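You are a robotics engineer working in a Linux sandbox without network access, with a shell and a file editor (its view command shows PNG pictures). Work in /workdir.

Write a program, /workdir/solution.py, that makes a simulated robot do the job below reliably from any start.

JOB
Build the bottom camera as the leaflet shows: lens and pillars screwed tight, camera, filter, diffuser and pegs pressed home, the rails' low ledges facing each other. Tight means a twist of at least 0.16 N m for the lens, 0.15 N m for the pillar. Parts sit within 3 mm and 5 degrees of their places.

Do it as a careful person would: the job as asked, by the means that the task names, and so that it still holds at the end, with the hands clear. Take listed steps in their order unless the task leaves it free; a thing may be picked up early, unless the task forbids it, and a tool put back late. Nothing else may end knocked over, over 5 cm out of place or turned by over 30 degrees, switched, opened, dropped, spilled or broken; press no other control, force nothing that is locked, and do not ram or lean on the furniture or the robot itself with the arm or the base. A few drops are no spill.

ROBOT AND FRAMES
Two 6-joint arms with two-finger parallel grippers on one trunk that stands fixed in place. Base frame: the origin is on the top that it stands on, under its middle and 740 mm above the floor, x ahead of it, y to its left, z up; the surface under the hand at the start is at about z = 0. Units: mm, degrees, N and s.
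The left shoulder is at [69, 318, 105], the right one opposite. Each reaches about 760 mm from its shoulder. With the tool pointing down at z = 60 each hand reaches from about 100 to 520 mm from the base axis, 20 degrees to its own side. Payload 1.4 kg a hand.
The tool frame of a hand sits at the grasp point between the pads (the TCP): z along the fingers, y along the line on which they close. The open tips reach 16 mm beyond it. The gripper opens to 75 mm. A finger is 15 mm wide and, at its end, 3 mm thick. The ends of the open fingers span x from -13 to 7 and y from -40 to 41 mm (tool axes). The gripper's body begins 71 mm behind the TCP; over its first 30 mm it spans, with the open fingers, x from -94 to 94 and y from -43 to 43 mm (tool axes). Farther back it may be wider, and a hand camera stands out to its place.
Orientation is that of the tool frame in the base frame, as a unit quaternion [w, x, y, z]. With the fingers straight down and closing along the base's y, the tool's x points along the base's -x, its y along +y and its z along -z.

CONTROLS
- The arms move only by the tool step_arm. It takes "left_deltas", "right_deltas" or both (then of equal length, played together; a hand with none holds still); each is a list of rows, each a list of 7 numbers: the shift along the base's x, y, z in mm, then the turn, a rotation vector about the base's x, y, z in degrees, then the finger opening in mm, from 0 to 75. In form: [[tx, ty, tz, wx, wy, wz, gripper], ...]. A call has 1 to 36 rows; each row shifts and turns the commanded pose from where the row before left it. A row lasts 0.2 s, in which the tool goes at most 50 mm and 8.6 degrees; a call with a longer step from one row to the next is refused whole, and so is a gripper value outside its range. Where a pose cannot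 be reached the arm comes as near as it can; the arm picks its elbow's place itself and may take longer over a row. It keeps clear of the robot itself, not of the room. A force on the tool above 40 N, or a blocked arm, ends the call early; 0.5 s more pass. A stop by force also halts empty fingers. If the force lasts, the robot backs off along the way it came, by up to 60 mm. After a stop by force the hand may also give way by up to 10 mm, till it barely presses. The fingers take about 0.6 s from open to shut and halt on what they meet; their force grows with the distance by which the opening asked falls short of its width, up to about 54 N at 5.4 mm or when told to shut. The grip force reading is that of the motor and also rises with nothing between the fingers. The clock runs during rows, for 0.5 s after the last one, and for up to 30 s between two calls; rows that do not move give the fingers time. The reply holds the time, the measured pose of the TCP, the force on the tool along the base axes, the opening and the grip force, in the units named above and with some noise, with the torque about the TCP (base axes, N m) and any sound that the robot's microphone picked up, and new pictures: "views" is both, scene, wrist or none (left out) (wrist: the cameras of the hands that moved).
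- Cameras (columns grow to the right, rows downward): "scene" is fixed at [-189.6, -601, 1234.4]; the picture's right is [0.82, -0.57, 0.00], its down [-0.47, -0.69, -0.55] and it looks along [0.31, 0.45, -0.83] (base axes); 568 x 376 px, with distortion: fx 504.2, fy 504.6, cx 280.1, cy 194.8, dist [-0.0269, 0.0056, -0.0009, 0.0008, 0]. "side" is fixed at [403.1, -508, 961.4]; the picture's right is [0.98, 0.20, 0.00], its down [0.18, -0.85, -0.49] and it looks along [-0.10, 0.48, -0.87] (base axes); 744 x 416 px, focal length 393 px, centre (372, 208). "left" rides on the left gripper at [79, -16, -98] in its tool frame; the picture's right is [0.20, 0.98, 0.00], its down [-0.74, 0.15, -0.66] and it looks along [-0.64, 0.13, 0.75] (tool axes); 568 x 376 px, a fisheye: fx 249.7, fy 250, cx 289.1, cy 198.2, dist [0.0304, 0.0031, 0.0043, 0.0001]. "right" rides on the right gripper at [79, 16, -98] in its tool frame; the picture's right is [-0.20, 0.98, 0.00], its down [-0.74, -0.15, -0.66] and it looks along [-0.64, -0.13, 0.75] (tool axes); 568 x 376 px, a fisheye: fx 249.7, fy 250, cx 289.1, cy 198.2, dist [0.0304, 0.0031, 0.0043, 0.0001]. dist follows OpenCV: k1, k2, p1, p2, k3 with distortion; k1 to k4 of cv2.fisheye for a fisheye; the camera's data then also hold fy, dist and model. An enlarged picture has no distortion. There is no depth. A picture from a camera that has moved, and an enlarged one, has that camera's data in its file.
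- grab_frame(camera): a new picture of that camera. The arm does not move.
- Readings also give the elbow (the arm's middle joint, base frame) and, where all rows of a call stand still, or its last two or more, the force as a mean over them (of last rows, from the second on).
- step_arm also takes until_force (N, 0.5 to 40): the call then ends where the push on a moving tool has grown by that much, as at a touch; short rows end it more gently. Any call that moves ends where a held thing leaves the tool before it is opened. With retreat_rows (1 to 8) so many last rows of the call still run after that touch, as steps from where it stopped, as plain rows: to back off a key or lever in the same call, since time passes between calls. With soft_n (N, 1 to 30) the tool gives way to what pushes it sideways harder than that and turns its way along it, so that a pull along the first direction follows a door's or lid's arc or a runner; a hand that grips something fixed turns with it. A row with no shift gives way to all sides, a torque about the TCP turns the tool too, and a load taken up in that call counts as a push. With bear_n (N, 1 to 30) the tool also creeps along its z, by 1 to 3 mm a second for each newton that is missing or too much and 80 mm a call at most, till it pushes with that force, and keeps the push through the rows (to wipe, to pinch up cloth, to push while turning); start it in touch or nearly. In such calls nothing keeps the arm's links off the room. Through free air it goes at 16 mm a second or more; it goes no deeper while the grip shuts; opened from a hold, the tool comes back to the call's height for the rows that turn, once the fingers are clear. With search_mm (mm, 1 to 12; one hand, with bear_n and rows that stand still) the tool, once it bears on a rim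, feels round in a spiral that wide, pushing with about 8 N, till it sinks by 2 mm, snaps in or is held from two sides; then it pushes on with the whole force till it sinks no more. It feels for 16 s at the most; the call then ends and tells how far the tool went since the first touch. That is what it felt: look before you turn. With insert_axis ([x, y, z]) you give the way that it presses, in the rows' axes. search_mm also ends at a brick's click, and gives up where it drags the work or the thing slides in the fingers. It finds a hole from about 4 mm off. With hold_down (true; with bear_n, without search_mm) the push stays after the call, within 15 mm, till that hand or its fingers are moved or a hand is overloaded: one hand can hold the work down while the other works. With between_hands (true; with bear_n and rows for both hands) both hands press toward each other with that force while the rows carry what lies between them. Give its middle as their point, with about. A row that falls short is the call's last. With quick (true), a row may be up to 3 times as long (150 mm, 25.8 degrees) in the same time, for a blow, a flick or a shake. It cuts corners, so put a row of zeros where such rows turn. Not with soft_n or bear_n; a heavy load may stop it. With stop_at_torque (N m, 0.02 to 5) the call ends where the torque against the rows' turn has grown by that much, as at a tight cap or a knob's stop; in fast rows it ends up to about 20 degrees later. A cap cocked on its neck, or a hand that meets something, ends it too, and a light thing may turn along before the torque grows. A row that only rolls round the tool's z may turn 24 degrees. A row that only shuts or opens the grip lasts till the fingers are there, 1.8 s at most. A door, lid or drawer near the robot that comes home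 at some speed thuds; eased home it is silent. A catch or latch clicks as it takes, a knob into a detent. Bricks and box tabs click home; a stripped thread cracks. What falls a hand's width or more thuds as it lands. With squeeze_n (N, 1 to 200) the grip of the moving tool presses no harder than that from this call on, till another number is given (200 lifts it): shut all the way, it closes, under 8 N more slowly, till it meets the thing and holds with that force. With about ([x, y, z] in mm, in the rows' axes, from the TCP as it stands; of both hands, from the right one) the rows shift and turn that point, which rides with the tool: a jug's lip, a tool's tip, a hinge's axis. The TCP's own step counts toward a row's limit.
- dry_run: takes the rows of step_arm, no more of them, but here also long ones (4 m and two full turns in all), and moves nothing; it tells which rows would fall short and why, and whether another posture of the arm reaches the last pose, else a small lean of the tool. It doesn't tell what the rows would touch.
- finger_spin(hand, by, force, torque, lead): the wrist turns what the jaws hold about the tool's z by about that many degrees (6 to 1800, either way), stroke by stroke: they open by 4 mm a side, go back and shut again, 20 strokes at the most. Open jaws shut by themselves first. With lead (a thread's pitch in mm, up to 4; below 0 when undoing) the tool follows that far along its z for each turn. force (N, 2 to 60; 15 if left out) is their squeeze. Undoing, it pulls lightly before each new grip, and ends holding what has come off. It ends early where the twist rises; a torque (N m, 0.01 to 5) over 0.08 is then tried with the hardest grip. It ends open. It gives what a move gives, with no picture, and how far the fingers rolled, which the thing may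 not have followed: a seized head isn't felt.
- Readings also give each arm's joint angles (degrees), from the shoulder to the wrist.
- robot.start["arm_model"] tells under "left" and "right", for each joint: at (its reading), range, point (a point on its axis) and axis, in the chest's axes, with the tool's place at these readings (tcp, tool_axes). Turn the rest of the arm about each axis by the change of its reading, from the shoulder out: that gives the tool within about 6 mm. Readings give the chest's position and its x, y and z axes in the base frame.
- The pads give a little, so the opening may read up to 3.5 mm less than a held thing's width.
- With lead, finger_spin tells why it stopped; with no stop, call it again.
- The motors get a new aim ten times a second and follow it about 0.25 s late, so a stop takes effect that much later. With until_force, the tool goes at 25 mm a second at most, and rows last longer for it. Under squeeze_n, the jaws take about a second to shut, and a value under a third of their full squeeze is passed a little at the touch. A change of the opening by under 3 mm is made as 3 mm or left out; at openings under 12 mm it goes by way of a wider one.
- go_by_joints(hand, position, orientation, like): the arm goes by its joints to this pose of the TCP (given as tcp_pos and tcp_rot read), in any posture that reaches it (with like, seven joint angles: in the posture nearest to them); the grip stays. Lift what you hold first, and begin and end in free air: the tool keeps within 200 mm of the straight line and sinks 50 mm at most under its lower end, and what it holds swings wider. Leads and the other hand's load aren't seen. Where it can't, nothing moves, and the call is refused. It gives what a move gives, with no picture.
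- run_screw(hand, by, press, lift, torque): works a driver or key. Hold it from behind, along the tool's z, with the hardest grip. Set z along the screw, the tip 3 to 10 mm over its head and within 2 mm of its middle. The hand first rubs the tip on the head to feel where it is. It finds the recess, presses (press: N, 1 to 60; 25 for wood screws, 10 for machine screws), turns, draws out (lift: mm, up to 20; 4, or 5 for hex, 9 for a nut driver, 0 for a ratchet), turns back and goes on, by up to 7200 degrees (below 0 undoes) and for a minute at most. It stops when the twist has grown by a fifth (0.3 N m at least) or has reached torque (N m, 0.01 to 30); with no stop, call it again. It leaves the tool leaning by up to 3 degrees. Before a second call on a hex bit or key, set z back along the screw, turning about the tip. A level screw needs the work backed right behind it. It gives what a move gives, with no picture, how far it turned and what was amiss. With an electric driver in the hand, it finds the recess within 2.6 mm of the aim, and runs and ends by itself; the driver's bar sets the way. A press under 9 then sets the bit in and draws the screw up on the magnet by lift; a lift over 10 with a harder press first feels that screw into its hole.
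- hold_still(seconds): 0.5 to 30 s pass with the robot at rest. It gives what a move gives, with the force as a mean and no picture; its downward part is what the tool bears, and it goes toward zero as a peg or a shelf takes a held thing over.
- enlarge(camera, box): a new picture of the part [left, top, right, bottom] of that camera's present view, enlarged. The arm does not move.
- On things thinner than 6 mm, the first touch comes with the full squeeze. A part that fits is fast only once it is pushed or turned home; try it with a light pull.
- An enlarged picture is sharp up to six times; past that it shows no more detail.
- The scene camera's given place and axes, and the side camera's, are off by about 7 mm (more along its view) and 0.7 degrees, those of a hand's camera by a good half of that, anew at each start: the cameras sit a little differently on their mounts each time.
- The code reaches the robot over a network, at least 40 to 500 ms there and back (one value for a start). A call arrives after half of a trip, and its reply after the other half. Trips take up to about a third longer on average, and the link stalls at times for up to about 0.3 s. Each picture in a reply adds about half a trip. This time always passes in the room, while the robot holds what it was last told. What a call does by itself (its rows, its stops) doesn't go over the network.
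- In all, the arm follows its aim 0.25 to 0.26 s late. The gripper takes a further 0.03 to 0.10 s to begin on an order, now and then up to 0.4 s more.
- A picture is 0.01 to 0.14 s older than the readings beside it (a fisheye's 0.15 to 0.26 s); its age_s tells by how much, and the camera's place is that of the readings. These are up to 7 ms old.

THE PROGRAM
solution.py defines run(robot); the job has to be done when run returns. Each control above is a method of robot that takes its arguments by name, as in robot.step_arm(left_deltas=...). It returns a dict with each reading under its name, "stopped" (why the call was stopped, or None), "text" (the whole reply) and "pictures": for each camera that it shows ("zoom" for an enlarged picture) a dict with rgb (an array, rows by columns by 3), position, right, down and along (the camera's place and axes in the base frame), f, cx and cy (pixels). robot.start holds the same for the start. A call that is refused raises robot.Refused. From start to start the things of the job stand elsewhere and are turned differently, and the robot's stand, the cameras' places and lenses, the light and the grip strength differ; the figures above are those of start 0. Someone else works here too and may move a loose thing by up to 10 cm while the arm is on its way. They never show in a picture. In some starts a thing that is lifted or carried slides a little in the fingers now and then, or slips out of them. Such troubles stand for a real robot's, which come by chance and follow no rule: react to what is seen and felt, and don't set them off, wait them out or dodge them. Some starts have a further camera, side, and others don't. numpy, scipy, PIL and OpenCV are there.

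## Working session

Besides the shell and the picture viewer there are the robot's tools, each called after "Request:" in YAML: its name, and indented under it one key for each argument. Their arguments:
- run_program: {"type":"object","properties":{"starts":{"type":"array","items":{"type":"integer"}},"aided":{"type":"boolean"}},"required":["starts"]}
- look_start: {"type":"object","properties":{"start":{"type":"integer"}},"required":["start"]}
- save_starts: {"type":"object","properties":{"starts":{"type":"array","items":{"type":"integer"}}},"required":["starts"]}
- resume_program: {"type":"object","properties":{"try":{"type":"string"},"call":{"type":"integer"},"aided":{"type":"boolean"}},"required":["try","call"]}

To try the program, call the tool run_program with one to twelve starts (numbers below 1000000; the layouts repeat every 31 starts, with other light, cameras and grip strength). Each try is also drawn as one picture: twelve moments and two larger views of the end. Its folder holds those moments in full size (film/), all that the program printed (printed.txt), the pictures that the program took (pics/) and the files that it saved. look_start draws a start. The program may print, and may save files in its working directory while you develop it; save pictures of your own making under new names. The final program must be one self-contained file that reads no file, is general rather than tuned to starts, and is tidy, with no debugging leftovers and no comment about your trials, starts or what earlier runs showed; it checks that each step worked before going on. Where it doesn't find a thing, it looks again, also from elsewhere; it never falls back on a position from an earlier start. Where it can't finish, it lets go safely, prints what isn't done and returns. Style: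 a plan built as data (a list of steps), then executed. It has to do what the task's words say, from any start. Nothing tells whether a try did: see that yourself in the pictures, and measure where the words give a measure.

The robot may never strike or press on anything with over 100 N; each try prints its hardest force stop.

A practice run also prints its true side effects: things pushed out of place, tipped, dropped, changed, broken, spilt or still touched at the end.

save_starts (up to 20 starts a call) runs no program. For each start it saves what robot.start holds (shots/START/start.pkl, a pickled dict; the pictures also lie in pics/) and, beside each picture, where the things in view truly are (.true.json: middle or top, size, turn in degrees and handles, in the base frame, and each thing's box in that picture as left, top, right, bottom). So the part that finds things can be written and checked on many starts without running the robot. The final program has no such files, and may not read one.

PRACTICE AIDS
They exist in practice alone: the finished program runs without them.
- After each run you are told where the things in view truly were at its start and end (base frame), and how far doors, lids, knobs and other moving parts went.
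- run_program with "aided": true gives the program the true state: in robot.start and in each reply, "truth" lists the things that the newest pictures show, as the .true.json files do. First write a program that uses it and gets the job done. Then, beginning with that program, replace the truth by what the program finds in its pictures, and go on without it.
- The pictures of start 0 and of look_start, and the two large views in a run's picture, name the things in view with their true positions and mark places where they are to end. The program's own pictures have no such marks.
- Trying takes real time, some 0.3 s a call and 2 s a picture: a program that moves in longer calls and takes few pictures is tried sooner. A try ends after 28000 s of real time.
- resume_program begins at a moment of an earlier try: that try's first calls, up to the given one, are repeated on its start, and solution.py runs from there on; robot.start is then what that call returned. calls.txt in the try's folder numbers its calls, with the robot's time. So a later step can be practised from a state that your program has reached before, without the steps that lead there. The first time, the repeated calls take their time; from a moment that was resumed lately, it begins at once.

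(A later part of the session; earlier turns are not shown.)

```bash
cd /workdir/dev/src; cat 3_vision* 5_parts*
```

```text
# ---------------------------------------------------------------- estimation

class Unknown:
    """Six numbers of the filter's state: a pose within a parent, or six joint offsets."""

    def __init__(self, state, value, sigma, parent=None):
        self.state, self.value, self.parent = state, value, parent
        self.index = slice(len(state.covariance), len(state.covariance) + 6)
        state.unknowns.append(self)
        state.covariance = np.pad(state.covariance, (0, 6))
        self.loosen(sigma)

    def spread(self, sigma):
        """The covariance that goes with six standard deviations."""
        return np.diag(np.square(sigma))

    def loosen(self, sigma, keep=1):
        """Keeps a share of the present uncertainty and adds to it."""
        covariance = self.state.covariance
        covariance[self.index] *= keep
        covariance[:, self.index] *= keep
        covariance[self.index, self.index] += self.spread(sigma)

    def reset(self, value, sigma, parent=None):
        self.value, self.parent = value, parent
        self.loosen(sigma, 0)

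    def nudge(self, d):
        self.value = self.value + d if self.value.ndim == 1 else nudged(self.value, d)

    @property
    def pose(self):
        return self.parent.pose @ self.value if self.parent else self.value

    def jacobian(self):
        """How the state moves this frame, as a motion of the base frame."""
        outer = self.parent.pose if self.parent else np.eye(4)
        J = self.parent.jacobian() if self.parent else np.zeros((6, len(self.state.covariance)))
        J[:, self.index] += adjoint(outer @ pose(self.value[:3, 3]))
        return J


class State:
    """An error-state Kalman filter."""

    def __init__(self):
        self.unknowns, self.covariance = [], np.zeros((0, 0))

    @contextmanager
    def undone(self):
        """Whatever is added or learnt within this block is forgotten after it."""
        unknowns, covariance = [(each, each.value) for each in self.unknowns], self.covariance.copy()
        yield
        self.unknowns, self.covariance = [each for each, _ in unknowns], covariance
        for each, value in unknowns:
            each.value = value

    def relative(self, camera, part):
        """A part's pose in a camera, with Jacobian and covariance in the part's own axes."""
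        J = adjoint(inv(part.pose)) @ (part.jacobian() - camera.jacobian())
        return inv(camera.pose) @ part.pose, J, J @ self.covariance @ J.T

    def update(self, J, information, pull, noise):
        """Takes in the likelihood exp(pull.d - d.information.d / 2), blurred by noise, of d = J x."""
        blur = inv(np.eye(6) + information @ noise)
        information, pull, cross = blur @ information, blur @ pull, self.covariance @ J.T
        gain = cross @ inv(np.eye(6) + information @ J @ cross)
        self.covariance -= gain @ information @ cross.T
        self.covariance = (self.covariance + self.covariance.T) / 2
        change = gain @ pull
        for unknown in self.unknowns:
            unknown.nudge(change[unknown.index])


@dataclass
class Fit:
    """A shape's pose in a camera, as its edges in one picture tell it."""
    pose: np.ndarray
    points: np.ndarray  # the shape's edge points that are in view
    hits: np.ndarray    # from 0 to 1: how well each of them lies on an edge in the picture
    share: float        # what share of all its edge points they are
    information: np.ndarray
    pull: np.ndarray
    surprise: float     # squared distance from the expected pose, in standard deviations

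    @property
    def quality(self):
        return self.hits.mean()

    def evidence(self, rival):
        """What the edge points that two fits don't share say for this one and against its rival."""
        apart = norm(self.points[:, None] - rival.points, axis=2) > 3.3
        return (self.hits[apart.all(1)] - 0.45).sum() - (rival.hits[apart.all(0)] - 0.45).sum()


def contrast(gradient, colour_weight):
    grey = gradient.mean(-1, keepdims=True)
    return np.sqrt(grey[..., 0] ** 2 + colour_weight * ((gradient - grey) ** 2).sum(-1))


class View:
    """One picture of a hand's camera, whole (fisheye) or enlarged (pinhole)."""

    def __init__(self, picture):
        self.rgb, self.maps = picture["rgb"], {}
        self.size = np.array(self.rgb.shape[1::-1])
        self.focal = np.array([picture["f"], picture.get("fy", picture["f"])])
        self.centre = np.array([picture["cx"], picture["cy"]])
        self.fisheye = list(picture["dist"]) if picture.get("model") == "fisheye" else None
        self.read_pose = from_axes(*(picture[key] for key in ("position", "right", "down", "along")))
        self.image = cv2.GaussianBlur(np.sqrt(self.rgb.astype(np.float32) * 160 + 400), (0, 0), 0.8)

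    def pixels(self, points):
        if self.fisheye is None:
            return points[..., :2] / np.maximum(points[..., 2:], 1e-3) * self.focal + self.centre
        angle = np.arctan2(norm(points[..., :2], axis=-1), points[..., 2])
        bent = angle * np.polyval([*self.fisheye[::-1], 1], angle ** 2)
        return unit(points[..., :2]) * bent[..., None] * self.focal + self.centre

    def rays(self, uv):
        """The inverse of pixels()."""
        flat, angles = (uv - self.centre) / self.focal, np.linspace(0, 1.5, 60)
        if self.fisheye is None:
            return unit(np.c_[flat, np.ones(len(flat))])
        angle = np.interp(norm(flat, axis=-1), angles * np.polyval([*self.fisheye[::-1], 1], angles ** 2), angles)
        return np.concatenate([unit(flat) * np.sin(angle)[..., None], np.cos(angle)[..., None]], -1)

    def shows(self, points, border=4):
        uv = self.pixels(points)
        return (unit(points)[..., 2] > 0.45) & ((uv > border) & (uv < self.size - 1 - border)).all(-1)

    def project_edges(self, T, points, along):
        """Pixels and pixel normals of edge points."""
        uv = self.pixels(apply(T, points))
        tangent = unit(self.pixels(apply(T, points + 0.1 * along)) - uv)
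        return uv, tangent[..., ::-1] * (1, -1)

    def edge_jacobian(self, T, points, uv, normals):
        moved = self.pixels(apply(T @ motion(0.01 * np.eye(6)), points))
        return ((moved - uv) * normals).sum(-1).T / 0.01

    def edges_across(self, uv, normals, reach):
        """Offsets and strengths of the three clearest picture edges along each normal."""
        steps = np.arange(-reach - 2, reach + 3)
        lines = uv[:, None] + steps[:, None] * normals[:, None]
        sideways = normals[:, None, ::-1] * (1, -1)
        profile = sum(cv2.remap(self.image, (lines + k * sideways).astype(np.float32), None,
                                cv2.INTER_LINEAR, borderMode=cv2.BORDER_REPLICATE) for k in (-2, 0, 2))
        slope = contrast((profile[:, 2:] - profile[:, :-2]) / 6, 4)
        before, here, after = slope[:, :-2], slope[:, 1:-1], slope[:, 2:]
        strength = np.where((here >= before) & (here > after) & (here > 1.2), here, 0)
        offset = steps[2:-2] + (before - after) / np.minimum(before - 2 * here + after, -1e-6) / 2
        best = np.argsort(-strength, axis=1)[:, :3]
        return (np.take_along_axis(np.where(strength > 0, offset, 1e3), best, 1),
                np.take_along_axis(strength, best, 1))

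    def stripes(self, T, radius, z0, z1):
        """How clearly a cylinder at T shows lines along it, between two heights."""
        points = radius * unit(inv(T)[:3, 3] * (1, 1, 0)) + np.outer(np.linspace(z0, z1, 9), EZ)
        reach = int(radius / 2 * self.focal[0] / norm(T[:3, 3])) + 1
        return np.log1p(self.edges_across(*self.project_edges(T, points, EZ), reach)[1][:, 2].mean())

    def edge_maps(self, scale):
        """Blurred maps of the edges of eight directions, in a picture scaled down."""
        if scale in self.maps:
            return self.maps[scale]
        image = cv2.resize(self.image, None, fx=scale, fy=scale, interpolation=cv2.INTER_AREA)
        dx, dy = cv2.Sobel(image, -1, 1, 0) / 8, cv2.Sobel(image, -1, 0, 1) / 8
        slopes = [contrast(dx * np.cos(a) + dy * np.sin(a), 25) for a in np.arange(8) * np.pi / 8]
        maps = np.array([np.clip((slopes[k] - slopes[k - 4] - 1) / 6, 0, 1) for k in range(8)], np.float32)
        maps = np.array([cv2.GaussianBlur(m, (0, 0), 1.2) for m in maps])
        maps[:, [0, -1]] = maps[:, :, [0, -1]] = 0
        self.maps[scale] = maps
        return maps

    def search(self, T, covariance, points, along, spread):
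        """A few poses near T that put the edge points on picture edges; a random search."""
        scale = 2 ** min(0, round(2 * np.log2(max(5 / spread, 0.7 * norm(T[:3, 3]) / self.focal[0]))) / 2)
        maps, root = self.edge_maps(scale), np.linalg.cholesky(covariance)
        pick = RANDOM.permutation(len(points))[:70]
        best = np.zeros((1, 6))
        for count, width in ((1200, 1.2), (700, 0.4), (400, 0.15)):
            tried = best[RANDOM.integers(len(best), size=count)] + width * RANDOM.normal(size=(count, 6))
            tried[:len(best)] = best
            uv, normals = self.project_edges(T @ motion(tried @ root.T), points[pick], along[pick])
            direction = np.round(np.arctan2(normals[..., 1], normals[..., 0]) * 8 / np.pi).astype(int) % 8
            u, v = ((uv + 0.5) * scale).astype(int).clip(0, np.array(maps.shape[:0:-1]) - 1).transpose(2, 0, 1)
            score = maps[direction, v, u].mean(1) - 0.001 * (tried ** 2).sum(1)
            best = tried[np.argsort(-score)[:20]]
        return list(T @ motion(best[[0, 2, 8]] @ root.T)), 2.5 / scale

    def fit(self, shape, expected, covariance, hidden):
        """Fits a shape near an expected pose; hidden() masks points that other things cover."""
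        def visible(T):
            points, along = shape.edges(inv(T)[:3, 3], self.focal[0])
            shown = self.shows(apply(T, points))
            shown[shown] = ~hidden(apply(T, points[shown]))
            return points[shown], along[shown], shown.mean()

        def refine(T, reach):
            for reach in np.ceil([reach + tolerance, reach / 2 + tolerance, 2 + tolerance]).astype(int):
                points, along, share = visible(T)
                if len(points) < 12:
                    return None
                uv, normals = self.project_edges(T, points, along)
                offsets, strengths = self.edges_across(uv, normals, reach)
                J, so_far = self.edge_jacobian(T, points, uv, normals), twist(inv(expected) @ T)
                d, rows = np.zeros(6), np.arange(len(points))
                for width in np.geomspace(reach, max(reach / 4, tolerance), 5):
                    misses = (offsets - (J @ d)[:, None]) / width
                    weights = np.minimum(strengths / 6, 1) / (1 + misses ** 2) ** 2
                    chosen = weights.argmax(1)
                    weight, offset = weights[rows, chosen] / width ** 2, offsets[rows, chosen]
                    information, pull = J.T @ (J * weight[:, None]), J.T @ (weight * offset)
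                    d = np.linalg.solve(information + prior, pull - prior @ so_far)
                T = T @ motion(d)
            on_edge = np.abs(offsets - (J @ d)[:, None]) < tolerance
            hits = (on_edge * np.minimum(strengths / 3, 1)).max(1)
            return Fit(T, apply(T, points), hits, share, information, pull + information @ so_far,
                       (so_far + d) @ prior @ (so_far + d))

        points, along, _ = visible(expected)
        if len(points) < 12:
            return None
        covariance = covariance + 0.01 * np.eye(6)
        prior = inv(covariance)
        tolerance = 0.6 + 0.12 * self.focal[0] / norm(expected[:3, 3])
        J = self.edge_jacobian(expected, points, *self.project_edges(expected, points, along))
        spread = np.sqrt(((J @ covariance) * J).sum(1).mean())
        fits = [refine(expected, min(2.5 * spread, 10))]
        for _ in range((1 if self.fisheye else 3) if spread > 2.5 else 0):
            starts, reach = self.search(expected, covariance, points, along, spread)
            fits += [refine(T, reach) for T in starts]
            if any(fit and fit.quality > 0.58 for fit in fits):
                break
        return max(filter(None, fits), key=lambda fit: fit.quality - 0.002 * fit.surprise, default=None)


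# ---------------------------------------------------------------- parts

@dataclass(eq=False)
class Grasp:
    tool: np.ndarray    # the tool's pose in the part's frame
    width: float
    cost: float
    mounts: bool        # whether the part can be mounted while held so


def grasps(centre, width, tilts, depth=6, yaws=(0,), mount_tilt=30, cost=0):
    """Grasps that close on centre, depth beyond the TCP, leaning about the closing line."""
    return [Grasp(pose(centre) @ turned(EZ, yaw) @ turned(EY, 180 - tilt) @ pose((0, 0, -depth)),
                  width, cost + min(abs(tilt), abs(abs(tilt) - 90)) / 30, abs(tilt) <= mount_tilt)
            for yaw in yaws for tilt in tilts]


def skews(height, *angles):
    """Poses that lean both ways about a part's x axis, which is across the closing line."""
    return tuple(pose(height * EZ) @ turned(EX, angle) @ pose(-height * EZ)
                 for angle in (0, *angles, *np.negative(angles)))


def lying(radius):
    return pose((0, 0, radius), (0, 90, 0))


@dataclass(eq=False)
class Kind:
    name: str
    shape: Shape
    colour: tuple = ()  # least and greatest tints, see Scan
    symmetry: int = 2   # how many turns about z leave it the same; ROUND for any
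    weight: float = 0
    grasps: list = ()
    rests: list = (pose(),)     # how it can lie on the table; the first is how it is laid out
    top: tuple = ()     # height of the face that the fingertips press on, and their opening
    skews: tuple = skews(0)     # how far off it may lie for the closing fingers to put it straight
    marks: object = None        # points that show its colour, if not all of it does
    knurl: tuple = ()           # radius and heights of a knurled stretch that tells its ends apart

    @property
    def turns(self):
        return turned(EZ, np.arange(self.symmetry) * 360 / self.symmetry)

    def either_way(self, T):
        """A pose and, where that is easily taken for it, the same turned end for end or crosswise."""
        middle = pose(apply(T, self.shape.centroid()))
        other = middle @ turned(EZ, 90 if self.symmetry == 2 else 180) @ inv(middle) @ T
        return [T, other] if self.symmetry <= 2 or 45 < lean(T) < 135 else [T]


BARE = (-0.6, -0.035, -0.035), (0.3, 0.03, 0.03)
GREY = (-0.45, 0.03, 0.01), (1, 0.15, 0.15)
WHITE = (0.25, 0.03, -0.04), (1, 0.2, 0.15)
BLACK = (-3, -0.05, -0.05), (-0.65, 0.15, 0.15)
BLUE = (-3, -1, 0.22), (1, 0, 1.5)
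RED = (-2, 0.3, -0.2), (1, 2, 0.15)
ORANGE = (-2, 0.25, -1.5), (1, 0.8, -0.08)
YELLOW = (-0.7, 0.12, -2), (1, 0.38, -0.5)
BRASS = (-2, 0.08, -0.9), (1, 0.34, -0.17)

ROUND = 24
UPRIGHT_TILTS = (0, 10, -10, 20, -20, 30, -30)
ANY_TILTS = UPRIGHT_TILTS + tuple(s * t for t in (40, 48, 55, 62, 75, 90, 105, 120) for s in (1, -1))
PEG_PLACES = [(x, 0, 6) for x in (-75, -25, 25, 75)]

BASE = Kind("base", base_shape(), GREY)
HOLDER = Kind("peg holder", holder_shape(PEG_PLACES), BRASS,
              marks=np.vstack(apply(pose(PEG_PLACES), peg_shape().scatter()[:12])))
CAMERA = Kind("camera", camera_shape(), BLUE, 4, 1.5, grasps((0, 0, 24), 44, ANY_TILTS),
              [pose(), lying(22)], top=(45, 27))
LENS = Kind("lens", lens_shape(), BLACK, ROUND, 1, grasps((0, 0, 29), 34, ANY_TILTS, 7)
            + grasps((0, 0, 33), 34, (-44, -48), 9), [lying(17), pose()], top=(48, 23), skews=skews(29, 15, 30))
FILTER = Kind("filter", filter_shape(), ORANGE, ROUND, 0.2, grasps((0, 0, 7), 38, UPRIGHT_TILTS, 11), top=(12, 30))
PILLAR = Kind("pillar", pillar_shape(), GREY, ROUND, 1,
              grasps((0, 0, 66), 26, UPRIGHT_TILTS, 4) + grasps((0, 0, 54), 26, ANY_TILTS[7:], 9, mount_tilt=0),
              [lying(13), pose()], skews=skews(54, 15, 30), knurl=(13, 59, 75))
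PLATE = Kind("plate", plate_shape(), BLACK, 2, 2, grasps((0, 0, 12), 50, UPRIGHT_TILTS + (38,), 11, range(0, 180, 15)),
             [pose(12 * EZ), pose()])
LIGHT = Kind("ring light", light_shape(), RED, ROUND, 1.5, grasps((0, 36, 21), 20, UPRIGHT_TILTS, 8, (0, 180))
             + grasps((0, 35, 24), 22, (38, 44, 50), 11, (0, 180)))
DIFFUSER = Kind("diffuser", diffuser_shape(), WHITE, ROUND, 0.5,
                grasps((0, 33.7, 13), 25, UPRIGHT_TILTS + (38, 43, 47), 12, (0, 180)), top=(16, 60))
PEG = Kind("peg", peg_shape(), BRASS, ROUND, 0.6, grasps((0, 0, 42), 14, UPRIGHT_TILTS + (40, -40), 6, mount_tilt=40)
           + grasps((0, 0, 42), 14, ANY_TILTS[9:], 12, mount_tilt=75, cost=1),
           [lying(7)], top=(58, 8), skews=skews(42, 15, 30))
RAIL = Kind("rail", rail_shape(), YELLOW, 1, 0.5,
            [grasp for x in (0, -42, 42) for z, tilts in ((7, UPRIGHT_TILTS), (10.5, (38,)))
             for grasp in grasps((x, 0, z), 14, tilts, 11, (0, 180), mount_tilt=40, cost=abs(x) / 25)],
            skews=skews(3, 5, 10))


def resting(shift, turn):
    """Standard deviations for a thing that lies flat."""
    return shift, shift, 0.15, 0.15, 0.15, turn


def loosely(kind):
    """Standard deviations for a thing that has only been seen as a patch of colour."""
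    return (5, 5, 4, 3, 3, 5) if kind is PLATE else resting(10 if kind is HOLDER else 5, 7)


class Part(Unknown):
    """A thing whose pose is tracked: on the table, in a hand, or on the base."""

    def __init__(self, state, kind, T, sigma, parent=None):
        self.kind, self.shape = kind, kind.shape
        super().__init__(state, T, sigma, parent)

    def spread(self, sigma):
        """In a hand the part turns about the pads, elsewhere about its middle."""
        pivot = 8 * EZ if isinstance(self.parent, Arm) else apply(self.value, self.shape.bounds()[0])
        root = adjoint(pose(pivot - self.value[:3, 3])) * sigma
        return root @ root.T

    def play(self):
        """By how much the part may move unseen, in steps: in a hand, on the assembly, or on the table."""
        if isinstance(self.parent, Arm):
            return [(4, 0.4, 4, 1.5, 9, 4), (7, 2, 7, 12, 20, 12)]
        return [(1.5, 1.5, 3, 2.5, 2.5, 3) if self.parent else resting(7, 9)]

    @property
    def middle(self):
        return apply(self.pose, self.shape.bounds()[0])

    def outline(self):
        return apply(self.pose, self.shape.corners())
```

```bash
cd /workdir/dev/src; cat 4_arm* 70_route*
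```

```text
# ---------------------------------------------------------------- arms

class Linkage:
    """Closed-form kinematics of one arm as its motors read it.

    Its six angles are: heading, upper arm's elevation, elbow, wrist pitch, wrist side tilt, roll."""

    # Points of the hand, in the tool frame, that the robot keeps off the arm's own foot and upper link.
    HAND = np.array([(x, side * y, z) for side in (-1, 1) for x, y, z in (
        (-85, 48, -59), (-44, 48, -59), (-4, 48, -59), (-5, 36, 10), (-40, 30, -35), (81, 19, -119), (67, 19, -144))])

    def __init__(self, model, chest):
        joints = [i for i, axis in enumerate(model["axis"]) if any(axis)]
        points = np.array(model["point"])[joints] + chest
        axes = unit(np.array(model["axis"])[joints])
        tool = from_axes(np.add(model["tcp"], chest), *model["tool_axes"])
        reach = np.linalg.lstsq(np.c_[axes[4], -axes[5]], points[5] - points[4], rcond=None)[0][0]
        wrist = points[4] + reach * axes[4]
        self.foot, self.wrist = points[0] * (1, 1, 0), apply(inv(tool), wrist)
        self.shoulder = np.array([norm((points[1] - points[0])[:2]), points[1, 2]])
        self.lengths = norm(np.diff([*points[1:4], wrist], axis=0), axis=1)
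        jogged = pose(points) @ pose(turn=axes) @ pose(-points) @ tool
        signs = np.sign(np.diag(self.angles(jogged) - self.angles(tool)))
        travel = np.array(model["range"])[joints].T - np.array(model["at"])[joints]
        self.low, self.high = np.sort(self.angles(tool) + signs * travel, axis=0)

    def angles(self, T):
        """Inverse kinematics; NaN beyond the arm's length."""
        upper, fore, last = self.lengths
        R = T[..., :3, :3]
        x, y, z = np.moveaxis(T[..., :3, 3] + R @ self.wrist - self.foot, -1, 0)
        heading = np.arctan2(y, x)
        cos, sin = np.cos(heading)[..., None], np.sin(heading)[..., None]
        out, across = cos * R[..., 0, :] + sin * R[..., 1, :], cos * R[..., 1, :] - sin * R[..., 0, :]
        pitch = np.arctan2(out[..., 2], -R[..., 2, 2])
        ahead = np.hypot(x, y) - last * np.sin(pitch) - self.shoulder[0]
        above = z + last * np.cos(pitch) - self.shoulder[1]
        span, slope = np.hypot(ahead, above), np.arctan2(above, ahead)
        with np.errstate(invalid="ignore"):
            a = slope + np.arccos((upper ** 2 + span ** 2 - fore ** 2) / (2 * upper * span))
            b = slope - np.arccos((fore ** 2 + span ** 2 - upper ** 2) / (2 * fore * span))
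        side, roll = np.arcsin(across[..., 2].clip(-1, 1)), np.arctan2(across[..., 0], across[..., 1])
        return np.degrees(np.stack([heading, a, b - a, pitch - b, side, roll], -1))

    def joints(self, angles):
        """Places of shoulder, elbow, wrist pitch joint and wrist."""
        heading = np.radians(angles[..., :1])
        slopes = np.radians(np.cumsum(angles[..., 1:4], -1) - (0, 0, 90))
        ahead, above = (start + np.cumsum(np.insert(self.lengths * f(slopes), 0, 0, -1), -1)
                        for start, f in zip(self.shoulder, (np.cos, np.sin)))
        return self.foot + np.stack([ahead * np.cos(heading), ahead * np.sin(heading), above], -1)

    def tool(self, angles):
        """Forward kinematics."""
        T = turned(EZ, angles[..., 0]) @ turned(EY, -angles[..., 1:4].sum(-1)) \
            @ turned(EX, angles[..., 4]) @ turned(EY, 180) @ turned(EZ, angles[..., 5])
        T[..., :3, 3] = self.joints(angles)[..., 3, :] - T[..., :3, :3] @ self.wrist
        return T

    def within(self, angles):
        return angles.clip(self.low + 1.5, self.high - 1.5)

    def own_gap(self, angles):
        """How far the hand stays from the arm itself, and the wrist from over the foot."""
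        hand, joints = apply(self.tool(angles), self.HAND), self.joints(angles)
        from_shoulder, upper = hand - joints[:, :1], unit(joints[:, 1:2] - joints[:, :1])
        along = (from_shoulder * upper).sum(-1, keepdims=True).clip(0, self.lengths[0])
        to_upper = norm(from_shoulder - along * upper, axis=-1) - 68
        to_foot = norm((np.abs(hand - self.foot) - (31, 100, 51)).clip(0), axis=-1) - 23
        ahead = ((joints[:, 3] - self.foot) * turned(EZ, angles[:, 0])[:, :3, 0]).sum(1)
        return np.minimum(np.minimum(to_upper, to_foot).min(1), (ahead - 80) / 3)

    def slack(self, angles):
        """Degrees left to the nearest joint limit or a stretched elbow, or the own gap if that is less."""
        room = np.minimum(np.minimum(angles - self.low, self.high - angles).min(-1), -angles[..., 2] - 20)
        room = np.array(np.nan_to_num(room, nan=-99))
        possible = room > -10
        if possible.any():
            room[possible] = np.minimum(room[possible], self.own_gap(angles[possible]))
        return room


class Arm:
    """One arm with its hand and camera. Poses are true ones; angles are those of the motors."""

    DEAD_BAND = np.array([0.4, 0.8, 0.8, 0.7, 0.6, 0.6])     # what friction holds a joint back by
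    STIFFNESS = np.array([80, 80, 80, 10, 10, 10])           # N m a radian
    LOCAL_ERROR = np.array([0.8, 0.8, 0.8, 0.25, 0.25, 0.25])
    FULL_SQUEEZE = 200

    def __init__(self, robot, side, state):
        self.robot, self.side, self.state = robot, side, state
        self.linkage = Linkage(robot.start["arm_model"][side], robot.start["chest position"])
        self.reply, self.held, self.grasp, self.grip, self.heard = robot.start, None, None, 75.0, []
        self.aim = self.read_pose()
        self.angles = self.linkage.angles(self.aim)
        self.lead, self.sag = np.zeros((2, 6))
        self.lens = View(robot.start["pictures"][side])
        self.read_camera = inv(self.aim) @ self.lens.read_pose
        self.mount = Unknown(state, pose(self.linkage.foot), (12, 9, 6, 1, 1, 1.5))
        self.offsets = Unknown(state, np.zeros(6), (0.1, 1.5, 1.5, 4, 3, 3))
        self.local = Unknown(state, np.eye(4), self.LOCAL_ERROR)
        self.camera_place = Unknown(state, self.read_camera, (8, 5, 8, 0.5, 0.5, 0.5), self)

    # The model

    def reading(self, name):
        return np.array(self.reply[f"{self.side}_{name}"])

    def read_pose(self):
        w, x, y, z = self.reading("tcp_rot")
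        return pose(self.reading("tcp_pos"), Rotation.from_quat([x, y, z, w]).as_rotvec(degrees=True))

    def placing(self):
        return self.mount.value @ pose(-self.linkage.foot)

    def tool(self, angles):
        return self.placing() @ self.linkage.tool(angles + self.offsets.value) @ self.local.value

    def solve(self, T):
        return self.linkage.angles(inv(self.placing()) @ T @ inv(self.local.value)) - self.offsets.value

    @property
    def pose(self):
        return self.tool(self.angles)

    def jacobian(self):
        J, T = self.mount.jacobian(), self.pose
        jogs = inv(T) @ self.tool(self.angles + 0.01 * np.eye(6))
        J[:, self.offsets.index] = adjoint(T) @ np.array([twist(jog) for jog in jogs]).T / 0.01
        J[:, self.local.index] = adjoint(T)
        return J

    def moved_to(self, read_pose):
        """Takes a new reading; what the model misses locally fades with the way gone."""
        angles = self.linkage.angles(read_pose)
        way = norm(angles - self.angles)
        keep = np.exp(-way / 40 - 0.06 * min(way, 1))
        self.local.value = motion(keep * twist(self.local.value))
        self.local.loosen(self.LOCAL_ERROR * np.sqrt(1 - keep ** 2), keep)
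        self.angles = angles

    def limbs(self, angles):
        """Centres and radii of balls along the links."""
        joints = self.linkage.joints(angles + self.offsets.value)
        blend = np.array([np.interp(np.r_[0.6:2:0.2, 2, 2.5], range(4), row) for row in np.eye(4)]).T
        return apply(self.placing(), blend @ joints), np.full(len(blend), 42.0)

    def gaps(self, angles, obstacles, opening, load=None):
        """Least gaps of the fingers (with the balls of a load), and of the rest of the arm."""
        T, fingers = self.tool(angles), Fingers(opening).balls()
        camera = apply(self.camera_place.value, np.array([(-8, 0, -11), (8, 0, -11)]))
        body = np.vstack([Fingers.BODY, np.c_[camera, (18, 18)]])
        near = obstacles.gaps(apply(T, fingers[:, :3]), fingers[:, 3], floor=-1)
        if load is not None:
            near = np.minimum(near, obstacles.gaps(apply(T, load[:, :3]), load[:, 3]))
        places = apply(T, body[:, :3])
        far = obstacles.gaps(places, body[:, 3], floor=np.where(obstacles.bench.is_bare(places), 0, 14))
        return near, np.minimum(far, obstacles.gaps(*self.limbs(angles)))

    # Motion

    def call(self, control, **arguments):
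        self.reply = getattr(self.robot, control)(**arguments)
        for line in self.reply["text"].splitlines():
            self.heard += re.findall(r"snap|pop|crack|thud", line) if line.startswith("heard") else []
        self.moved_to(self.read_pose())
        return self.reply

    def send(self, aims, **options):
        """Plays one row for each aim; if the call is cut short, tells why."""
        for first in range(0, len(aims), 36):
            rows = []
            for aim in aims[first:first + 36]:
                rows.append([*map(float, difference(aim, self.aim)), float(self.grip)])
                self.aim = aim
            reply = self.call("step_arm", **{f"{self.side}_deltas": rows}, **options)
            if reply["stopped"] or "out of reach" in reply["text"]:
                self.aim = self.read_pose()
                return reply["stopped"] or "out of reach"
        return None

    def give(self, angles, force):
        """How far the joints give under a downward force on what the hand holds."""
        point = apply(self.held.value, self.held.shape.bounds()[0]) if self.held else 14 * EZ
        heights = apply(self.tool(angles + 0.01 * np.eye(7, 6)), point[None])[:, 0, 2]
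        return -force * (heights[:6] - heights[6]) / 0.01 * np.degrees(1) ** 2 / 1000 / self.STIFFNESS

    def follow(self, way, speed=30, rest=2, push=0, gently=False):
        """Takes the joints through postures, by at most speed mm a row, pushing down with a force.

        The aim leads each joint by what friction, the load and the push take of it; gently, the
        lead of a joint that turns round changes by and by."""
        aims, start = [], self.linkage.angles(self.aim)
        push -= self.held.kind.weight if self.held else 0
        for before, posture in zip([self.angles, *way], way):
            step = posture - before
            self.lead = np.where(np.abs(step) > 0.12, np.sign(step) * self.DEAD_BAND, self.lead)
            if gently:
                self.lead = np.clip(step / 0.25, -1, 1) * self.DEAD_BAND
            end = self.linkage.within(posture + self.lead + self.sag + self.give(posture, push))
            fine = self.linkage.tool(np.linspace(start, end, 9))
            steps = np.array([difference(b, a) for a, b in zip(fine, fine[1:])])
            rows = 8 * max(norm(steps[:, :3], axis=1).max() / speed, norm(steps[:, 3:], axis=1).max() / 8)
            rows = int(max(rows, np.abs(end - start).max() / 10)) + 1
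            aims += list(self.linkage.tool(np.linspace(start, end, rows + 1)[1:]))
            start = end
        if reason := self.send(aims + aims[-1:] * rest):
            raise Trouble("the arm was stopped: " + reason)

    def glide(self, T, speed=12, **options):
        """Moves the tool along a straight line."""
        d = difference(T, self.pose)
        count = int(max(norm(d[:3]) / 12, norm(d[3:]) / 6)) + 1
        way = self.solve(nudged(self.pose, np.outer(np.arange(1, count + 1) / count, d)))
        if self.linkage.slack(way).min() < -2:
            raise Trouble("a straight move is out of reach")
        self.follow(way, speed, **options)

    def come_down(self, target, point, rise):
        """Comes down on a pose, and learns by how much the joints miss it.

        Friction makes small moves jump, so all joints first back off, rocking round a point."""
        goal, pivot = self.solve(target), pose(point)
        rocks = np.c_[np.tile(rise * EZ, (8, 1)), list(itertools.product((-3, 3), repeat=3))]
        backs = self.solve(nudged(target @ pivot, rocks) @ inv(pivot))
        rising = np.nan_to_num(self.solve(raised(target, rise)) - goal)
        play = np.nan_to_num(np.abs(backs - goal) / self.DEAD_BAND).min(1)
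        against = ((backs - goal) * rising * (np.abs(rising) > 0.1) < 0).sum(1)
        out = backs[np.argmax(play - against + self.linkage.slack(backs).clip(None, 2))]
        if min(self.linkage.slack(goal), self.linkage.slack(out)) < -1:
            raise Trouble("the place is out of reach")
        self.follow([out, out, (out + goal) / 2, goal], 6)
        self.sag += (goal - self.angles) * (0.5 if self.sag.any() else 0.8)
        if np.abs(self.sag).max() > 2:
            self.renew_aim()

    def renew_aim(self):
        """Sets the robot's aim to where the hand is; for free air, when the aim is in doubt."""
        self.aim = self.linkage.tool(self.linkage.within(self.angles))
        self.lead, self.sag = np.zeros((2, 6))
        x, y, z, w = map(float, Rotation.from_matrix(self.aim[:3, :3]).as_quat())
        self.call("go_by_joints", hand=self.side, position=self.aim[:3, 3].tolist(), orientation=[w, x, y, z])

    def set_grip(self, opening, squeeze=FULL_SQUEEZE):
        self.grip = min(opening, 75)
        self.send([self.aim] * 3, squeeze_n=squeeze)
        return float(self.reading("grip_width"))

    def picture(self, points=None):
        """The camera's whole view, or an enlarged part of it round the given points."""
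        if points is None:
            view = View(self.robot.grab_frame(camera=self.side)["pictures"][self.side])
        else:
            uv = self.lens.pixels(apply(inv(self.camera_place.pose), points))
            half = np.clip(np.ptp(uv, axis=0).max() / 2 + 12, 60, 180)
            middle = np.clip((uv.min(0) + uv.max(0)) / 2, half, self.lens.size - half)
            box = [*map(float, middle - half), *map(float, middle + half)]
            view = View(self.robot.enlarge(camera=self.side, box=box)["pictures"]["zoom"])
        self.moved_to(view.read_pose @ inv(self.read_camera))
        return view


# ---------------------------------------------------------------- routes

LIFT = 25       # how high a part is raised before it is carried off
PLAY = 13       # how much wider than a part the fingers open


def clear_of(T, share=1):
    """Where an open hand waits before it takes a grasp T, or a share of the way there."""
    return raised(T @ pose(-28 * share * EZ), 17 * share)


def opening_for(grasp, turn):
    return grasp.width + PLAY + lean(turn)


def hold_costs(arm, kind, grasps, T, obstacles, skew=pose()):
    """How awkward it is to hold a part at T, for each grasp and turn; infinite if impossible."""
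    tools = T @ kind.turns @ skew @ np.array([grasp.tool for grasp in grasps])[:, None]
    angles = arm.solve(np.array([tools, clear_of(tools, 0.35), clear_of(tools), raised(tools, LIFT)]))
    slack = arm.linkage.slack(angles[[0, 3]]).min(0)
    costs = np.where(slack > 3, (15 - slack).clip(0) / 6 + (angles[0, ..., 4] / 45) ** 2, np.inf)
    costs += np.array([[grasp.cost] for grasp in grasps]) + 8 * np.abs(tools[..., 2, 1])
    costs += lean(skew) / 4 + (lean(skew) / 15) ** 3
    fit = np.isfinite(costs)
    if fit.any():
        gaps = arm.gaps(angles[:3, fit].reshape(-1, 6), obstacles, opening_for(grasps[0], skew))
        near, far = np.reshape(gaps, (2, 3, -1)).min(1)
        room = np.minimum(near - 1, (far - 6) / 2)
        costs[fit] += np.where(room > 0, (5 - room).clip(0) / 3, np.inf)
    return costs


def easiest_turn(cell, arm, part, grasp, T, leeway=skews(0)):
    """Of the turns that leave a part at T looking the same, or nearly, the best one for a grasp."""
    obstacles = cell.obstacles(arm, [part], alone=True)
    costs = np.concatenate([hold_costs(arm, part.kind, [grasp], T, obstacles, skew)[0] for skew in leeway])
    if not np.isfinite(costs.min()):
        raise Trouble(f"the {part.kind.name} can't be held there")
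    turns = np.vstack([part.kind.turns @ skew for skew in leeway])
    tools = T @ turns @ grasp.tool
    rolling = np.nan_to_num(np.abs(arm.solve(tools)[:, 5] - arm.angles[5]))
    sights = np.linspace(T[:3, 3] + 12 * EZ, (tools @ arm.camera_place.value)[:, :3, 3], 14, axis=1)[:, 1:-1]
    return turns[np.argmin(costs + rolling / 200 + 1.5 * (obstacles.gaps(sights, np.zeros(12)) < 2))]


def stopovers(cell, part, obstacles, count, also=()):
    """Random poses in which a part can rest on the free table."""
    rests, balls = [*part.kind.rests[part.kind is PLATE:], *also], part.shape.balls()
    places = pose(RANDOM.uniform((60, -520, 0), (500, 520, 0), (2000, 3))) \
        @ turned(EZ, RANDOM.uniform(0, 360, 2000)) @ np.array(rests)[RANDOM.integers(len(rests), size=2000)]
    free = obstacles.gaps(apply(places, balls[:, :3]), balls[:, 3], floor=-99) > 22
    around = balls[RANDOM.integers(len(balls), size=100), :3] + RANDOM.uniform(-35, 35, (100, 3))
    free &= cell.bench.is_bare(apply(places, around)).mean(1) > 0.97
    return list(places[free][:count])


def route(cell, part, goal, leeway=skews(0)):
    """The cheapest legs (arm, grasp, pose) that bring a part to its goal."""
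    obstacles = {arm: cell.obstacles(arm, [part], alone=True) for arm in cell.arms}
    grasps = [*part.kind.grasps, *(arm.grasp for arm in cell.arms if arm.held is part)]
    holds = list(itertools.product(cell.arms, grasps))

    def costs_at(T, skews=skews(0)):
        costs = [[hold_costs(arm, part.kind, grasps, T, obstacles[arm], skew) for skew in skews] for arm in cell.arms]
        return np.min(costs, (1, 3)).ravel()

    places, table = [], np.zeros((0, len(holds)))
    if isinstance(part.parent, Arm):
        first = np.array([0 if arm.held is part and arm.grasp is grasp else np.inf for arm, grasp in holds])
    else:
        first = costs_at(part.pose, part.kind.skews)
    last = 2 * costs_at(goal, leeway) + [0 if grasp.mounts else np.inf for _, grasp in holds]
    for count, good_enough in ((0, 7), (40, 14), (80, 20), (160, np.inf)):
        more = stopovers(cell, part, obstacles[cell.arms[0]], count)
        places, table = places + more, np.vstack([table, *map(costs_at, more)])
        reached, legs = first.copy(), [[] for _ in holds]
        for _ in range(2 if places else 0):
            arrivals = reached + table
            departures = arrivals.min(1)[:, None] + table + 5
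            before = list(legs)
            for hold in np.flatnonzero(departures.min(0) < reached):
                place = departures[:, hold].argmin()
                came_by = arrivals[place].argmin()
                reached[hold], legs[hold] = departures[place, hold], before[came_by] + [(*holds[came_by], places[place])]
        best = (reached + last).argmin()
        if (reached + last)[best] < good_enough:
            route.cost = (reached + last)[best]
            return legs[best] + [(*holds[best], goal)]
    raise Trouble(f"no way to bring the {part.kind.name} to its place")
```

```bash
cd /workdir/dev/src; cat 6_world* 8_hand*
```

```text
# ---------------------------------------------------------------- the cell

MIRROR = {"left": np.ones(6), "right": np.array([-1, 1, 1, 1, -1, -1])}


class Bench:
    """The table, with a map of where its bare top has been seen, and the leaflet on it.

    Its frame lies at the middle of the back edge, with x pointing into the wall behind it."""

    HALF = np.array([405, 650])
    GRID = np.moveaxis(np.mgrid[-600:1100:5, -1100:1100:5, 0:1], 0, -1)[:, :, 0].astype(float)

    def __init__(self):
        self.pose, self.bare = pose(750 * EX), np.zeros(self.GRID.shape[:2], bool)
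        self.leaflet = None

    def is_on(self, points, T=None):
        return (np.abs(apply(inv(self.pose if T is None else T), points)[..., :2] + self.HALF * (1, 0))
                < self.HALF + 25).all(-1)

    def is_bare(self, points):
        cells = np.round((np.nan_to_num(points[..., :2]) - self.GRID[0, 0, :2]) / 5).astype(int)
        return self.bare[tuple(np.moveaxis(cells.clip(0, np.subtract(self.bare.shape, 1)), -1, 0))]

    def note(self, scan):
        near = norm(self.GRID - scan.camera[:3, 3], axis=-1) < 750
        self.bare |= (scan.sample(scan.mask(BARE), self.GRID) > 0.7) & near & self.is_on(self.GRID)

    def best_pose(self, low, high, score):
        """The flat pose with the highest score, from ranges of x, y and turn in the bench's frame."""
        tried = RANDOM.uniform(low, high, (10000, 3))
        for width in (20, 8, 3, 0):
            poses = self.pose @ pose(tried * (1, 1, 0), tried * EZ)
            best = np.argsort(-score(poses))[:10]
            tried = (tried[best] + width * RANDOM.normal(size=(100, 1, 3)) * (1, 1, 0.15)).reshape(-1, 3)
        return poses[best[0]]

    def find_top(self, scan):
        """Places the table round all that a picture of the whole scene shows of its colour."""
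        top = 2 * scan.mask(BARE) - scan.open
        seen = RANDOM.choice(self.GRID[scan.sample(top, self.GRID) > 0.5], 100)
        corners = np.array(CORNERS + CORNERS[:1]) * self.HALF
        rim = np.vstack([np.linspace(a, b, 20)[1:-1] for a, b in zip(corners, corners[1:])])
        inside, outside = (np.c_[rim * (1 + step / self.HALF) - self.HALF * (1, 0), 0 * rim[:, 0]] for step in (-20, 20))
        self.pose = self.best_pose((-550, -700, -70), (150, 700, 70), lambda poses: 3 * self.is_on(seen, poses).mean(1)
                                   + (scan.sample(top, apply(poses, inside)).clip(0)
                                      * scan.sample(-top, apply(poses, outside)).clip(0)).mean(1))

    def find_leaflet(self):
        """Places the leaflet's lower edge by the gap that it leaves in the map."""
        front = [(0, y, 0) for y in range(-200, 201, 16)]
        rim = np.array(front + [(x, y, 0) for x in range(8, 100, 10) for y in (-211, 211)])
        outward = np.array([-EX] * len(front) + [-EY, EY] * 10)
        self.leaflet = self.best_pose((-290, -400, -20), (-110, 400, 20), lambda poses: sum(
            np.sign(step) * self.is_bare(apply(poses, rim + step * outward)).sum(1) for step in (-15, -5, 5, 15)))

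    def things(self):
        """The wall and the leaflet; until that is seen, every place where it may stand."""
        foot, half = (self.pose @ pose(-250 * EX), 400) if self.leaflet is None else (self.leaflet, 216)
        return [(self.pose, Shape().solid((0, -2000, -2000), (2000, 2000, 2000))),
                (foot @ turned(EY, 28.5), Shape().solid((-8, -half, -80), (150, half, 315)))]


class Cell:
    """What is known of the arms and of the things round them, and how it is kept up to date."""

    def __init__(self, robot):
        self.robot, self.state, self.bench = robot, State(), Bench()
        self.arms = [Arm(robot, side, self.state) for side in ("left", "right")]
        self.parts = []
        self.wary = True        # whether things may lie about that are not known

    def add(self, kind, T, sigma, parent=None):
        self.parts.append(Part(self.state, kind, T, sigma, parent))
        return self.parts[-1]

    def things(self, without=()):
        """Poses and shapes of what stands on the bench, but for the parts named."""
        column = Shape().solid((-60, -60, 0), (60, 60, 150), True).solid((-40, -100, 0), (40, 100, 20))
        mast = Shape().solid((-55, -55, 0), (55, 55, 130), True).solid((-200, -40, 130), (35, 40, 900))
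        return self.bench.things() + [(pose(), mast)] + [(arm.mount.value, column) for arm in self.arms] + [
            (part.pose, part.shape) for part in self.parts
            if part not in without and not isinstance(part.parent, Arm)]

    def obstacles(self, arm, without=(), alone=False):
        """Everything that an arm must keep clear of; alone, as if the other arm made room."""
        posed = self.things(without)
        if self.wary:
            posed.append((pose(), Shape().solid((-2000, -2000, -2000), (2000, 2000, 80))))
        for other in self.arms:
            if other is not arm and not alone:
                hand = apply(other.pose, np.array([(0, 0, -20), (-44, 0, -75), (65, 0, -105), (-44, 0, -150)]))
                for centre in np.vstack([other.limbs(other.angles)[0], hand]):
                    posed.append((pose(centre), Shape().solid((-55,) * 3, (55,) * 3, True)))
        return Obstacles(posed, self.bench)

    def hidden(self, arm, points, without=None, margin=-0.3):
        """Which points, in the camera's frame, the fingers or the known things hide."""
        camera, eye = arm.camera_place.pose, arm.camera_place.value
        hidden = Fingers(float(arm.reading("grip_width"))).hides(eye[:3, 3], apply(eye, points), margin + 1)
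        rays = unit(points)
        for part in self.parts:
            T, (middle, size) = inv(part.pose) @ camera, part.shape.bounds()
            behind = ~hidden & (norm(np.cross(rays, apply(inv(T), middle)), axis=1) < size + margin)
            if part is not without and behind.any():
                hidden[behind] = part.shape.hides(T[:3, 3], apply(T, points[behind]), margin)
        return hidden

    def try_out(self, arm, view, kind, T, without=None):
        """Fits a thing that may lie at about T, learning nothing; gives quality, pose and fit."""
        with self.state.undone():
            part = Part(self.state, kind, T, loosely(kind))
            fit = self.observe(arm, view, part, lambda points: self.hidden(arm, points, without), 0)
            return fit.quality * min(1, fit.share + 0.4) if fit else 0, part.pose, fit

    def observe(self, arm, view, part, hidden=None, least_quality=0.38, play=()):
        """Fits a part in a picture and, if that is convincing, learns from it.

        Where the fit is doubtful, it tries whether the part has moved by about play."""
        expected, J, covariance = self.state.relative(arm.camera_place, part)
        centre = part.shape.bounds()[0]
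        ray = inv(expected)[:3, 3] - centre
        noise = np.diag([0.12, 0.12, 0.12, 0.3, 0.3, 0.3]) ** 2
        noise[:3, :3] += np.outer(ray, ray) * 0.003 ** 2
        noise = adjoint(pose(centre)) @ noise @ adjoint(pose(centre)).T
        hidden = hidden or (lambda points: self.hidden(arm, points, part))
        fit = view.fit(part.shape, expected, covariance + noise, hidden)
        for sigma in play:
            if fit and (fit.quality < 0.55 or fit.surprise > 15):
                moved = J[:, part.index] @ part.spread(sigma) @ J[:, part.index].T
                other = view.fit(part.shape, expected, covariance + noise + moved, hidden)
                if other and other.quality > max(0.45, fit.quality + 0.1 - 0.005 * fit.surprise):
                    part.loosen(sigma)
                    fit = other
        if fit is None or fit.quality < least_quality or fit.surprise > 40:
            return None
        self.state.update(J, fit.information, fit.pull, noise)
        return fit

    def observe_rest(self, arm, view, without):
        """Fits the few parts that show largest in a picture."""
        to_camera = inv(arm.camera_place.pose)
        rest = [part for part in self.parts
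                if part not in (arm.held, *without) and view.shows(apply(to_camera, part.middle))]
        rest.sort(key=lambda part: norm(apply(to_camera, part.middle)) / part.shape.bounds()[1])
        for part in rest[:4]:
            self.observe(arm, view, part, least_quality=0.6)

    def look(self, arm, part, support=None):
        """Takes a close picture of a part, and of its seat on a support; tells whether the part was there."""
        outline = part.outline()
        view = arm.picture(np.vstack([outline, outline - 20 * EZ]) if support else outline)
        fit = self.observe(arm, view, part, play=part.play())
        if support:
            self.observe(arm, view, support, least_quality=0.45)
        self.observe_rest(arm, view, (part, support))
        return fit is not None

    def calibrate_hand(self, arm):
        """Finds how the camera sits on the hand from the outline of its fingers."""
        for opening in (75, 40):
            shape = Fingers(arm.set_grip(opening))
            fingers = Part(self.state, Kind("fingers", shape), np.eye(4), np.zeros(6), arm)
            view = arm.picture(apply(arm.pose, np.array([(0, -55, -10), (0, 55, -10)])))
            self.observe(arm, view, fingers, lambda points: np.zeros(len(points), bool))

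    # Paths

    def load(self, arm):
        """Balls, in the tool frame, that fill what the hand holds."""
        if arm.held:
            balls = arm.held.shape.balls()
            return np.c_[apply(arm.held.value, balls[:, :3]), balls[:, 3]]

    def vantage(self, arm, target, distance, anew=False):
        """A posture from which the arm's camera sees a point well; anew, from another side."""
        count = 1500
        camera = turned(EZ, RANDOM.uniform(-180, 180, count)) @ turned(EX, RANDOM.uniform(125, 180, count)) \
            @ turned(EZ, RANDOM.uniform(-180, 180, count))
        camera = pose(target) @ camera @ pose(np.outer(RANDOM.uniform(0.85, 1.3, count), -distance * EZ)) \
            @ turned(EX, -20)
        postures = arm.solve(camera @ inv(arm.camera_place.value))
        good = (arm.linkage.slack(postures) > 5) & (np.abs(postures[:, 4]) < 60)
        postures, sights = postures[good], unit(camera[good, :3, 3] - target)
        if not len(postures):
            return None
        gaps = np.minimum(*arm.gaps(postures, self.obstacles(arm), 75, self.load(arm)))
        cost = norm(postures - arm.angles, axis=1) + 1e6 * (gaps < 25)
        if anew:
            cost += 600 * (sights @ unit(arm.camera_place.pose[:3, 3] - target) - 0.7).clip(0)
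        return postures[cost.argmin()] if cost.min() < 1e6 else None

    def path(self, arm, goal):
        """Joint postures that lead an arm to a goal and keep clear of everything."""
        obstacles, start = self.obstacles(arm), arm.angles.copy()
        opening, load = float(arm.reading("grip_width")), self.load(arm)
        ends = np.array([start, goal])
        end_gaps = np.minimum(*arm.gaps(ends, obstacles, opening, load))
        end_places, slack = arm.tool(ends)[:, :3, 3], min(0, arm.linkage.slack(ends).min() - 1)

        def free(a, b):
            way = np.linspace(a, b, int(np.abs(b - a) @ (1, 1, 0.8, 0.6, 0.6, 0.3) / 2.5) + 2)
            places = arm.tool(way)[:, :3, 3]
            from_ends = norm(places[:, None] - end_places, axis=2)
            needed = np.minimum(25, (end_gaps - 2 + 0.2 * from_ends).min(1))
            return arm.linkage.slack(way).min() > slack and (np.min(arm.gaps(way, obstacles, opening, load), 0) > needed).all()

        return connect(start, goal, free, arm.linkage)[1:]

    def travel(self, arm, goal):
        """Takes an arm to a joint posture."""
        if arm.linkage.slack(goal[None])[0] < -2:
            raise Trouble("a place is out of reach")
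        for tolerance in (2, 3, 5):
            arm.sag[:] = 0
            arm.follow(np.repeat(self.path(arm, goal), 2, axis=0), 35, rest=1)
            if np.abs(arm.angles - goal).max() < tolerance:
                return
            self.robot.p('RENEW', arm.angles - goal)
            arm.renew_aim()
        raise Trouble("the arm doesn't get to where it is sent")

    def is_free(self, arm, posture):
        return np.min(arm.gaps(posture[None], self.obstacles(arm, alone=True), 75)) > 25

    def park(self, arm):
        postures = [MIRROR[arm.side] * (heading, 110, -100, 30, 0, 0) for heading in range(60, 141, 20)]
        posture = next((each for each in postures if self.is_free(arm, each)), postures[-1])
        if np.abs(arm.angles - posture).max() > 5:
            self.travel(arm, posture)
        arm.grasp = arm.held and arm.grasp

    def make_room(self, arm):
        self.park(self.arms[1 - self.arms.index(arm)])

    def visit(self, point, anew=False, distance=230):
        """Takes the nearer arm that can to a good view of a point, and returns it."""
        for arm in sorted(self.arms, key=lambda arm: norm(arm.linkage.foot - point)):
            self.make_room(arm)
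            for farther in (1, 1.3, 1.6):
                posture = self.vantage(arm, point, farther * distance, anew)
                if posture is not None:
                    self.travel(arm, posture)
                    return arm
        raise Trouble("a place is out of sight")


def connect(start, goal, free, linkage):
    """A short chain of postures from start to goal with free links; grows a tree from each end."""
    if free(start, goal):
        return [start, goal]
    trees = [[[start]], [[goal]]]
    for attempt in range(1500):
        grown, other = trees[attempt % 2], trees[1 - attempt % 2]
        root = grown[RANDOM.integers(len(grown))]
        if attempt % 3:
            posture = root[-1] + RANDOM.uniform(0.3, 2) * RANDOM.normal((0, 8, 3, 0, 0, 0), (8, 8, 10, 14, 10, 14))
        else:
            posture = start + RANDOM.random(6) * (goal - start)
            posture[1:4] = RANDOM.normal(*(((100, -100, 45), 20), ((130, -85, 15), 7))[attempt // 6 % 2])
            root = min(grown, key=lambda chain: norm(chain[-1] - posture))
        if linkage.slack(posture) < 3 or abs(posture[4]) > 70 or not free(root[-1], posture):
            continue
        grown.append(root + [posture])
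        for chain in sorted(other, key=lambda chain: norm(chain[-1] - posture))[:2]:
            if free(posture, chain[-1]):
                way = (grown[-1] + chain[::-1])[::-1 if attempt % 2 else 1]
                short = [way[0]]
                while len(way) > 1:
                    way = way[next(i for i in range(len(way) - 1, 0, -1) if i == 1 or free(way[0], way[i])):]
                    short.append(way[0])
                return short
    raise Trouble("no free path")


# ---------------------------------------------------------------- handling

def see(cell, arm, part, support=None):
    """Looks at a part, which has to show, and at its seat on a support, which may be hidden."""
    if arm.held and arm.reading("grip_width") < arm.grasp.width - 6:
        raise Trouble(f"the {arm.held.kind.name} has slipped out of the hand")
    if not part.parent and lean(part.pose) > 45:
        part.loosen(resting(0.8, 0.8))
    if not (cell.look(arm, part, support) or cell.look(arm, part, support)):
        raise Trouble(f"the {part.kind.name} is not where it was")
    if arm.held is part:
        slid = norm(twist(pose(-8 * EZ) @ part.value @ arm.grasp.tool @ pose(8 * EZ)))
        if slid > 9:
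            arm.grasp = Grasp(inv(part.value), arm.grasp.width, slid / 8, arm.grasp.mounts)
            raise Trouble(f"the {part.kind.name} has slid in the fingers")


def home_in(cell, arm, target, point, watched, tolerance, rise=8, tries=8):
    """Comes down and looks until a point of the tool is at the pose that target() gives."""
    for attempt in range(tries + 1):
        miss = norm(difference(arm.pose @ pose(point), target() @ pose(point)) * (1, 1, 0.5, 0.3, 0.3, 0.2))
        cell.robot.p('      miss', difference(arm.pose @ pose(point), target() @ pose(point)), 'sag', arm.sag)
        if miss < tolerance * (1 + 0.08 * attempt):
            return
        if attempt < tries:
            arm.come_down(target(), point, rise)
            see(cell, arm, *watched)
    if miss > tolerance + 4:
        raise Trouble("the hand doesn't get to where it is sent")


def approach(cell, arm, part, grasp, turn):
    """Brings the open hand round a part."""
    arm.grasp, tool = grasp, turn @ grasp.tool
    cell.make_room(arm)
    arm.set_grip(opening_for(grasp, turn))
    cell.travel(arm, arm.linkage.within(arm.solve(clear_of(part.pose @ tool))))
    see(cell, arm, part)
    home_in(cell, arm, lambda: clear_of(part.pose @ tool, 0.7), 8 * EZ, [part], 3, rise=4, tries=3)
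    home_in(cell, arm, lambda: raised(part.pose @ tool, 0.5), 8 * EZ, [part], 1.5, rise=6, tries=4)


def shut(arm, part, grasp, squeeze=Arm.FULL_SQUEEZE):
    if not -5 < arm.set_grip(0, squeeze) - grasp.width < 5:
        raise Trouble(f"the {part.kind.name} is not between the fingers")


def pick(cell, arm, part, grasp):
    turn = easiest_turn(cell, arm, part, grasp, part.pose, part.kind.skews)
    approach(cell, arm, part, grasp, turn)
    shut(arm, part, grasp)
    offset = twist(inv(arm.pose) @ part.pose @ turn @ grasp.tool) * (1, 0, 1, 0, 1, 0)
    part.reset(motion(offset) @ inv(grasp.tool), (1, 0.5, 1, 0.7, 1, 1), arm)
    arm.held = part
    arm.glide(raised(arm.pose, LIFT))
    see(cell, arm, part)


def draw_back(arm):
    """Opens the hand and takes it off what it held, as far as it reaches."""
    arm.set_grip(arm.grasp.width + PLAY)
    arm.sag[:] = 0
    way = arm.solve(np.array([clear_of(arm.pose, share) for share in np.linspace(0, 1, 6)]))
    arm.follow([arm.angles, *way[arm.linkage.slack(way) > -1]], 12)


def set_down(cell, arm, T):
    """Rests the held part on the table."""
    part = arm.held
    T = T @ easiest_turn(cell, arm, part, arm.grasp, T)

    def target(height):
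        return raised(T, height) @ inv(part.value)

    cell.travel(arm, arm.solve(target(LIFT)))
    see(cell, arm, part)
    home_in(cell, arm, lambda: target(6), part.value[:3, 3], [part], 2, tries=3)
    arm.glide(target(-1), 4, push=part.kind.weight + 2)
    T[:2, 3] = part.pose[:2, 3]
    arm.held = None
    part.reset(T, resting(1.5, 2))
    draw_back(arm)
    see(cell, arm, part)


def fetch(cell, part, goal, leeway):
    """Gets a part into a hand that can mount it at goal, and returns that arm."""
    legs = route(cell, part, goal, leeway)
    cell.robot.p('ROUTE', part.kind.name, [(a.side, (part.kind.grasps + [g]).index(g), twist(T).round()) for a, g, T in legs], round(route.cost, 1))
    for arm, grasp, T in legs:
        if arm.held is not part:
            pick(cell, arm, part, grasp)
        if T is goal:
            return arm
        set_down(cell, arm, T)
```

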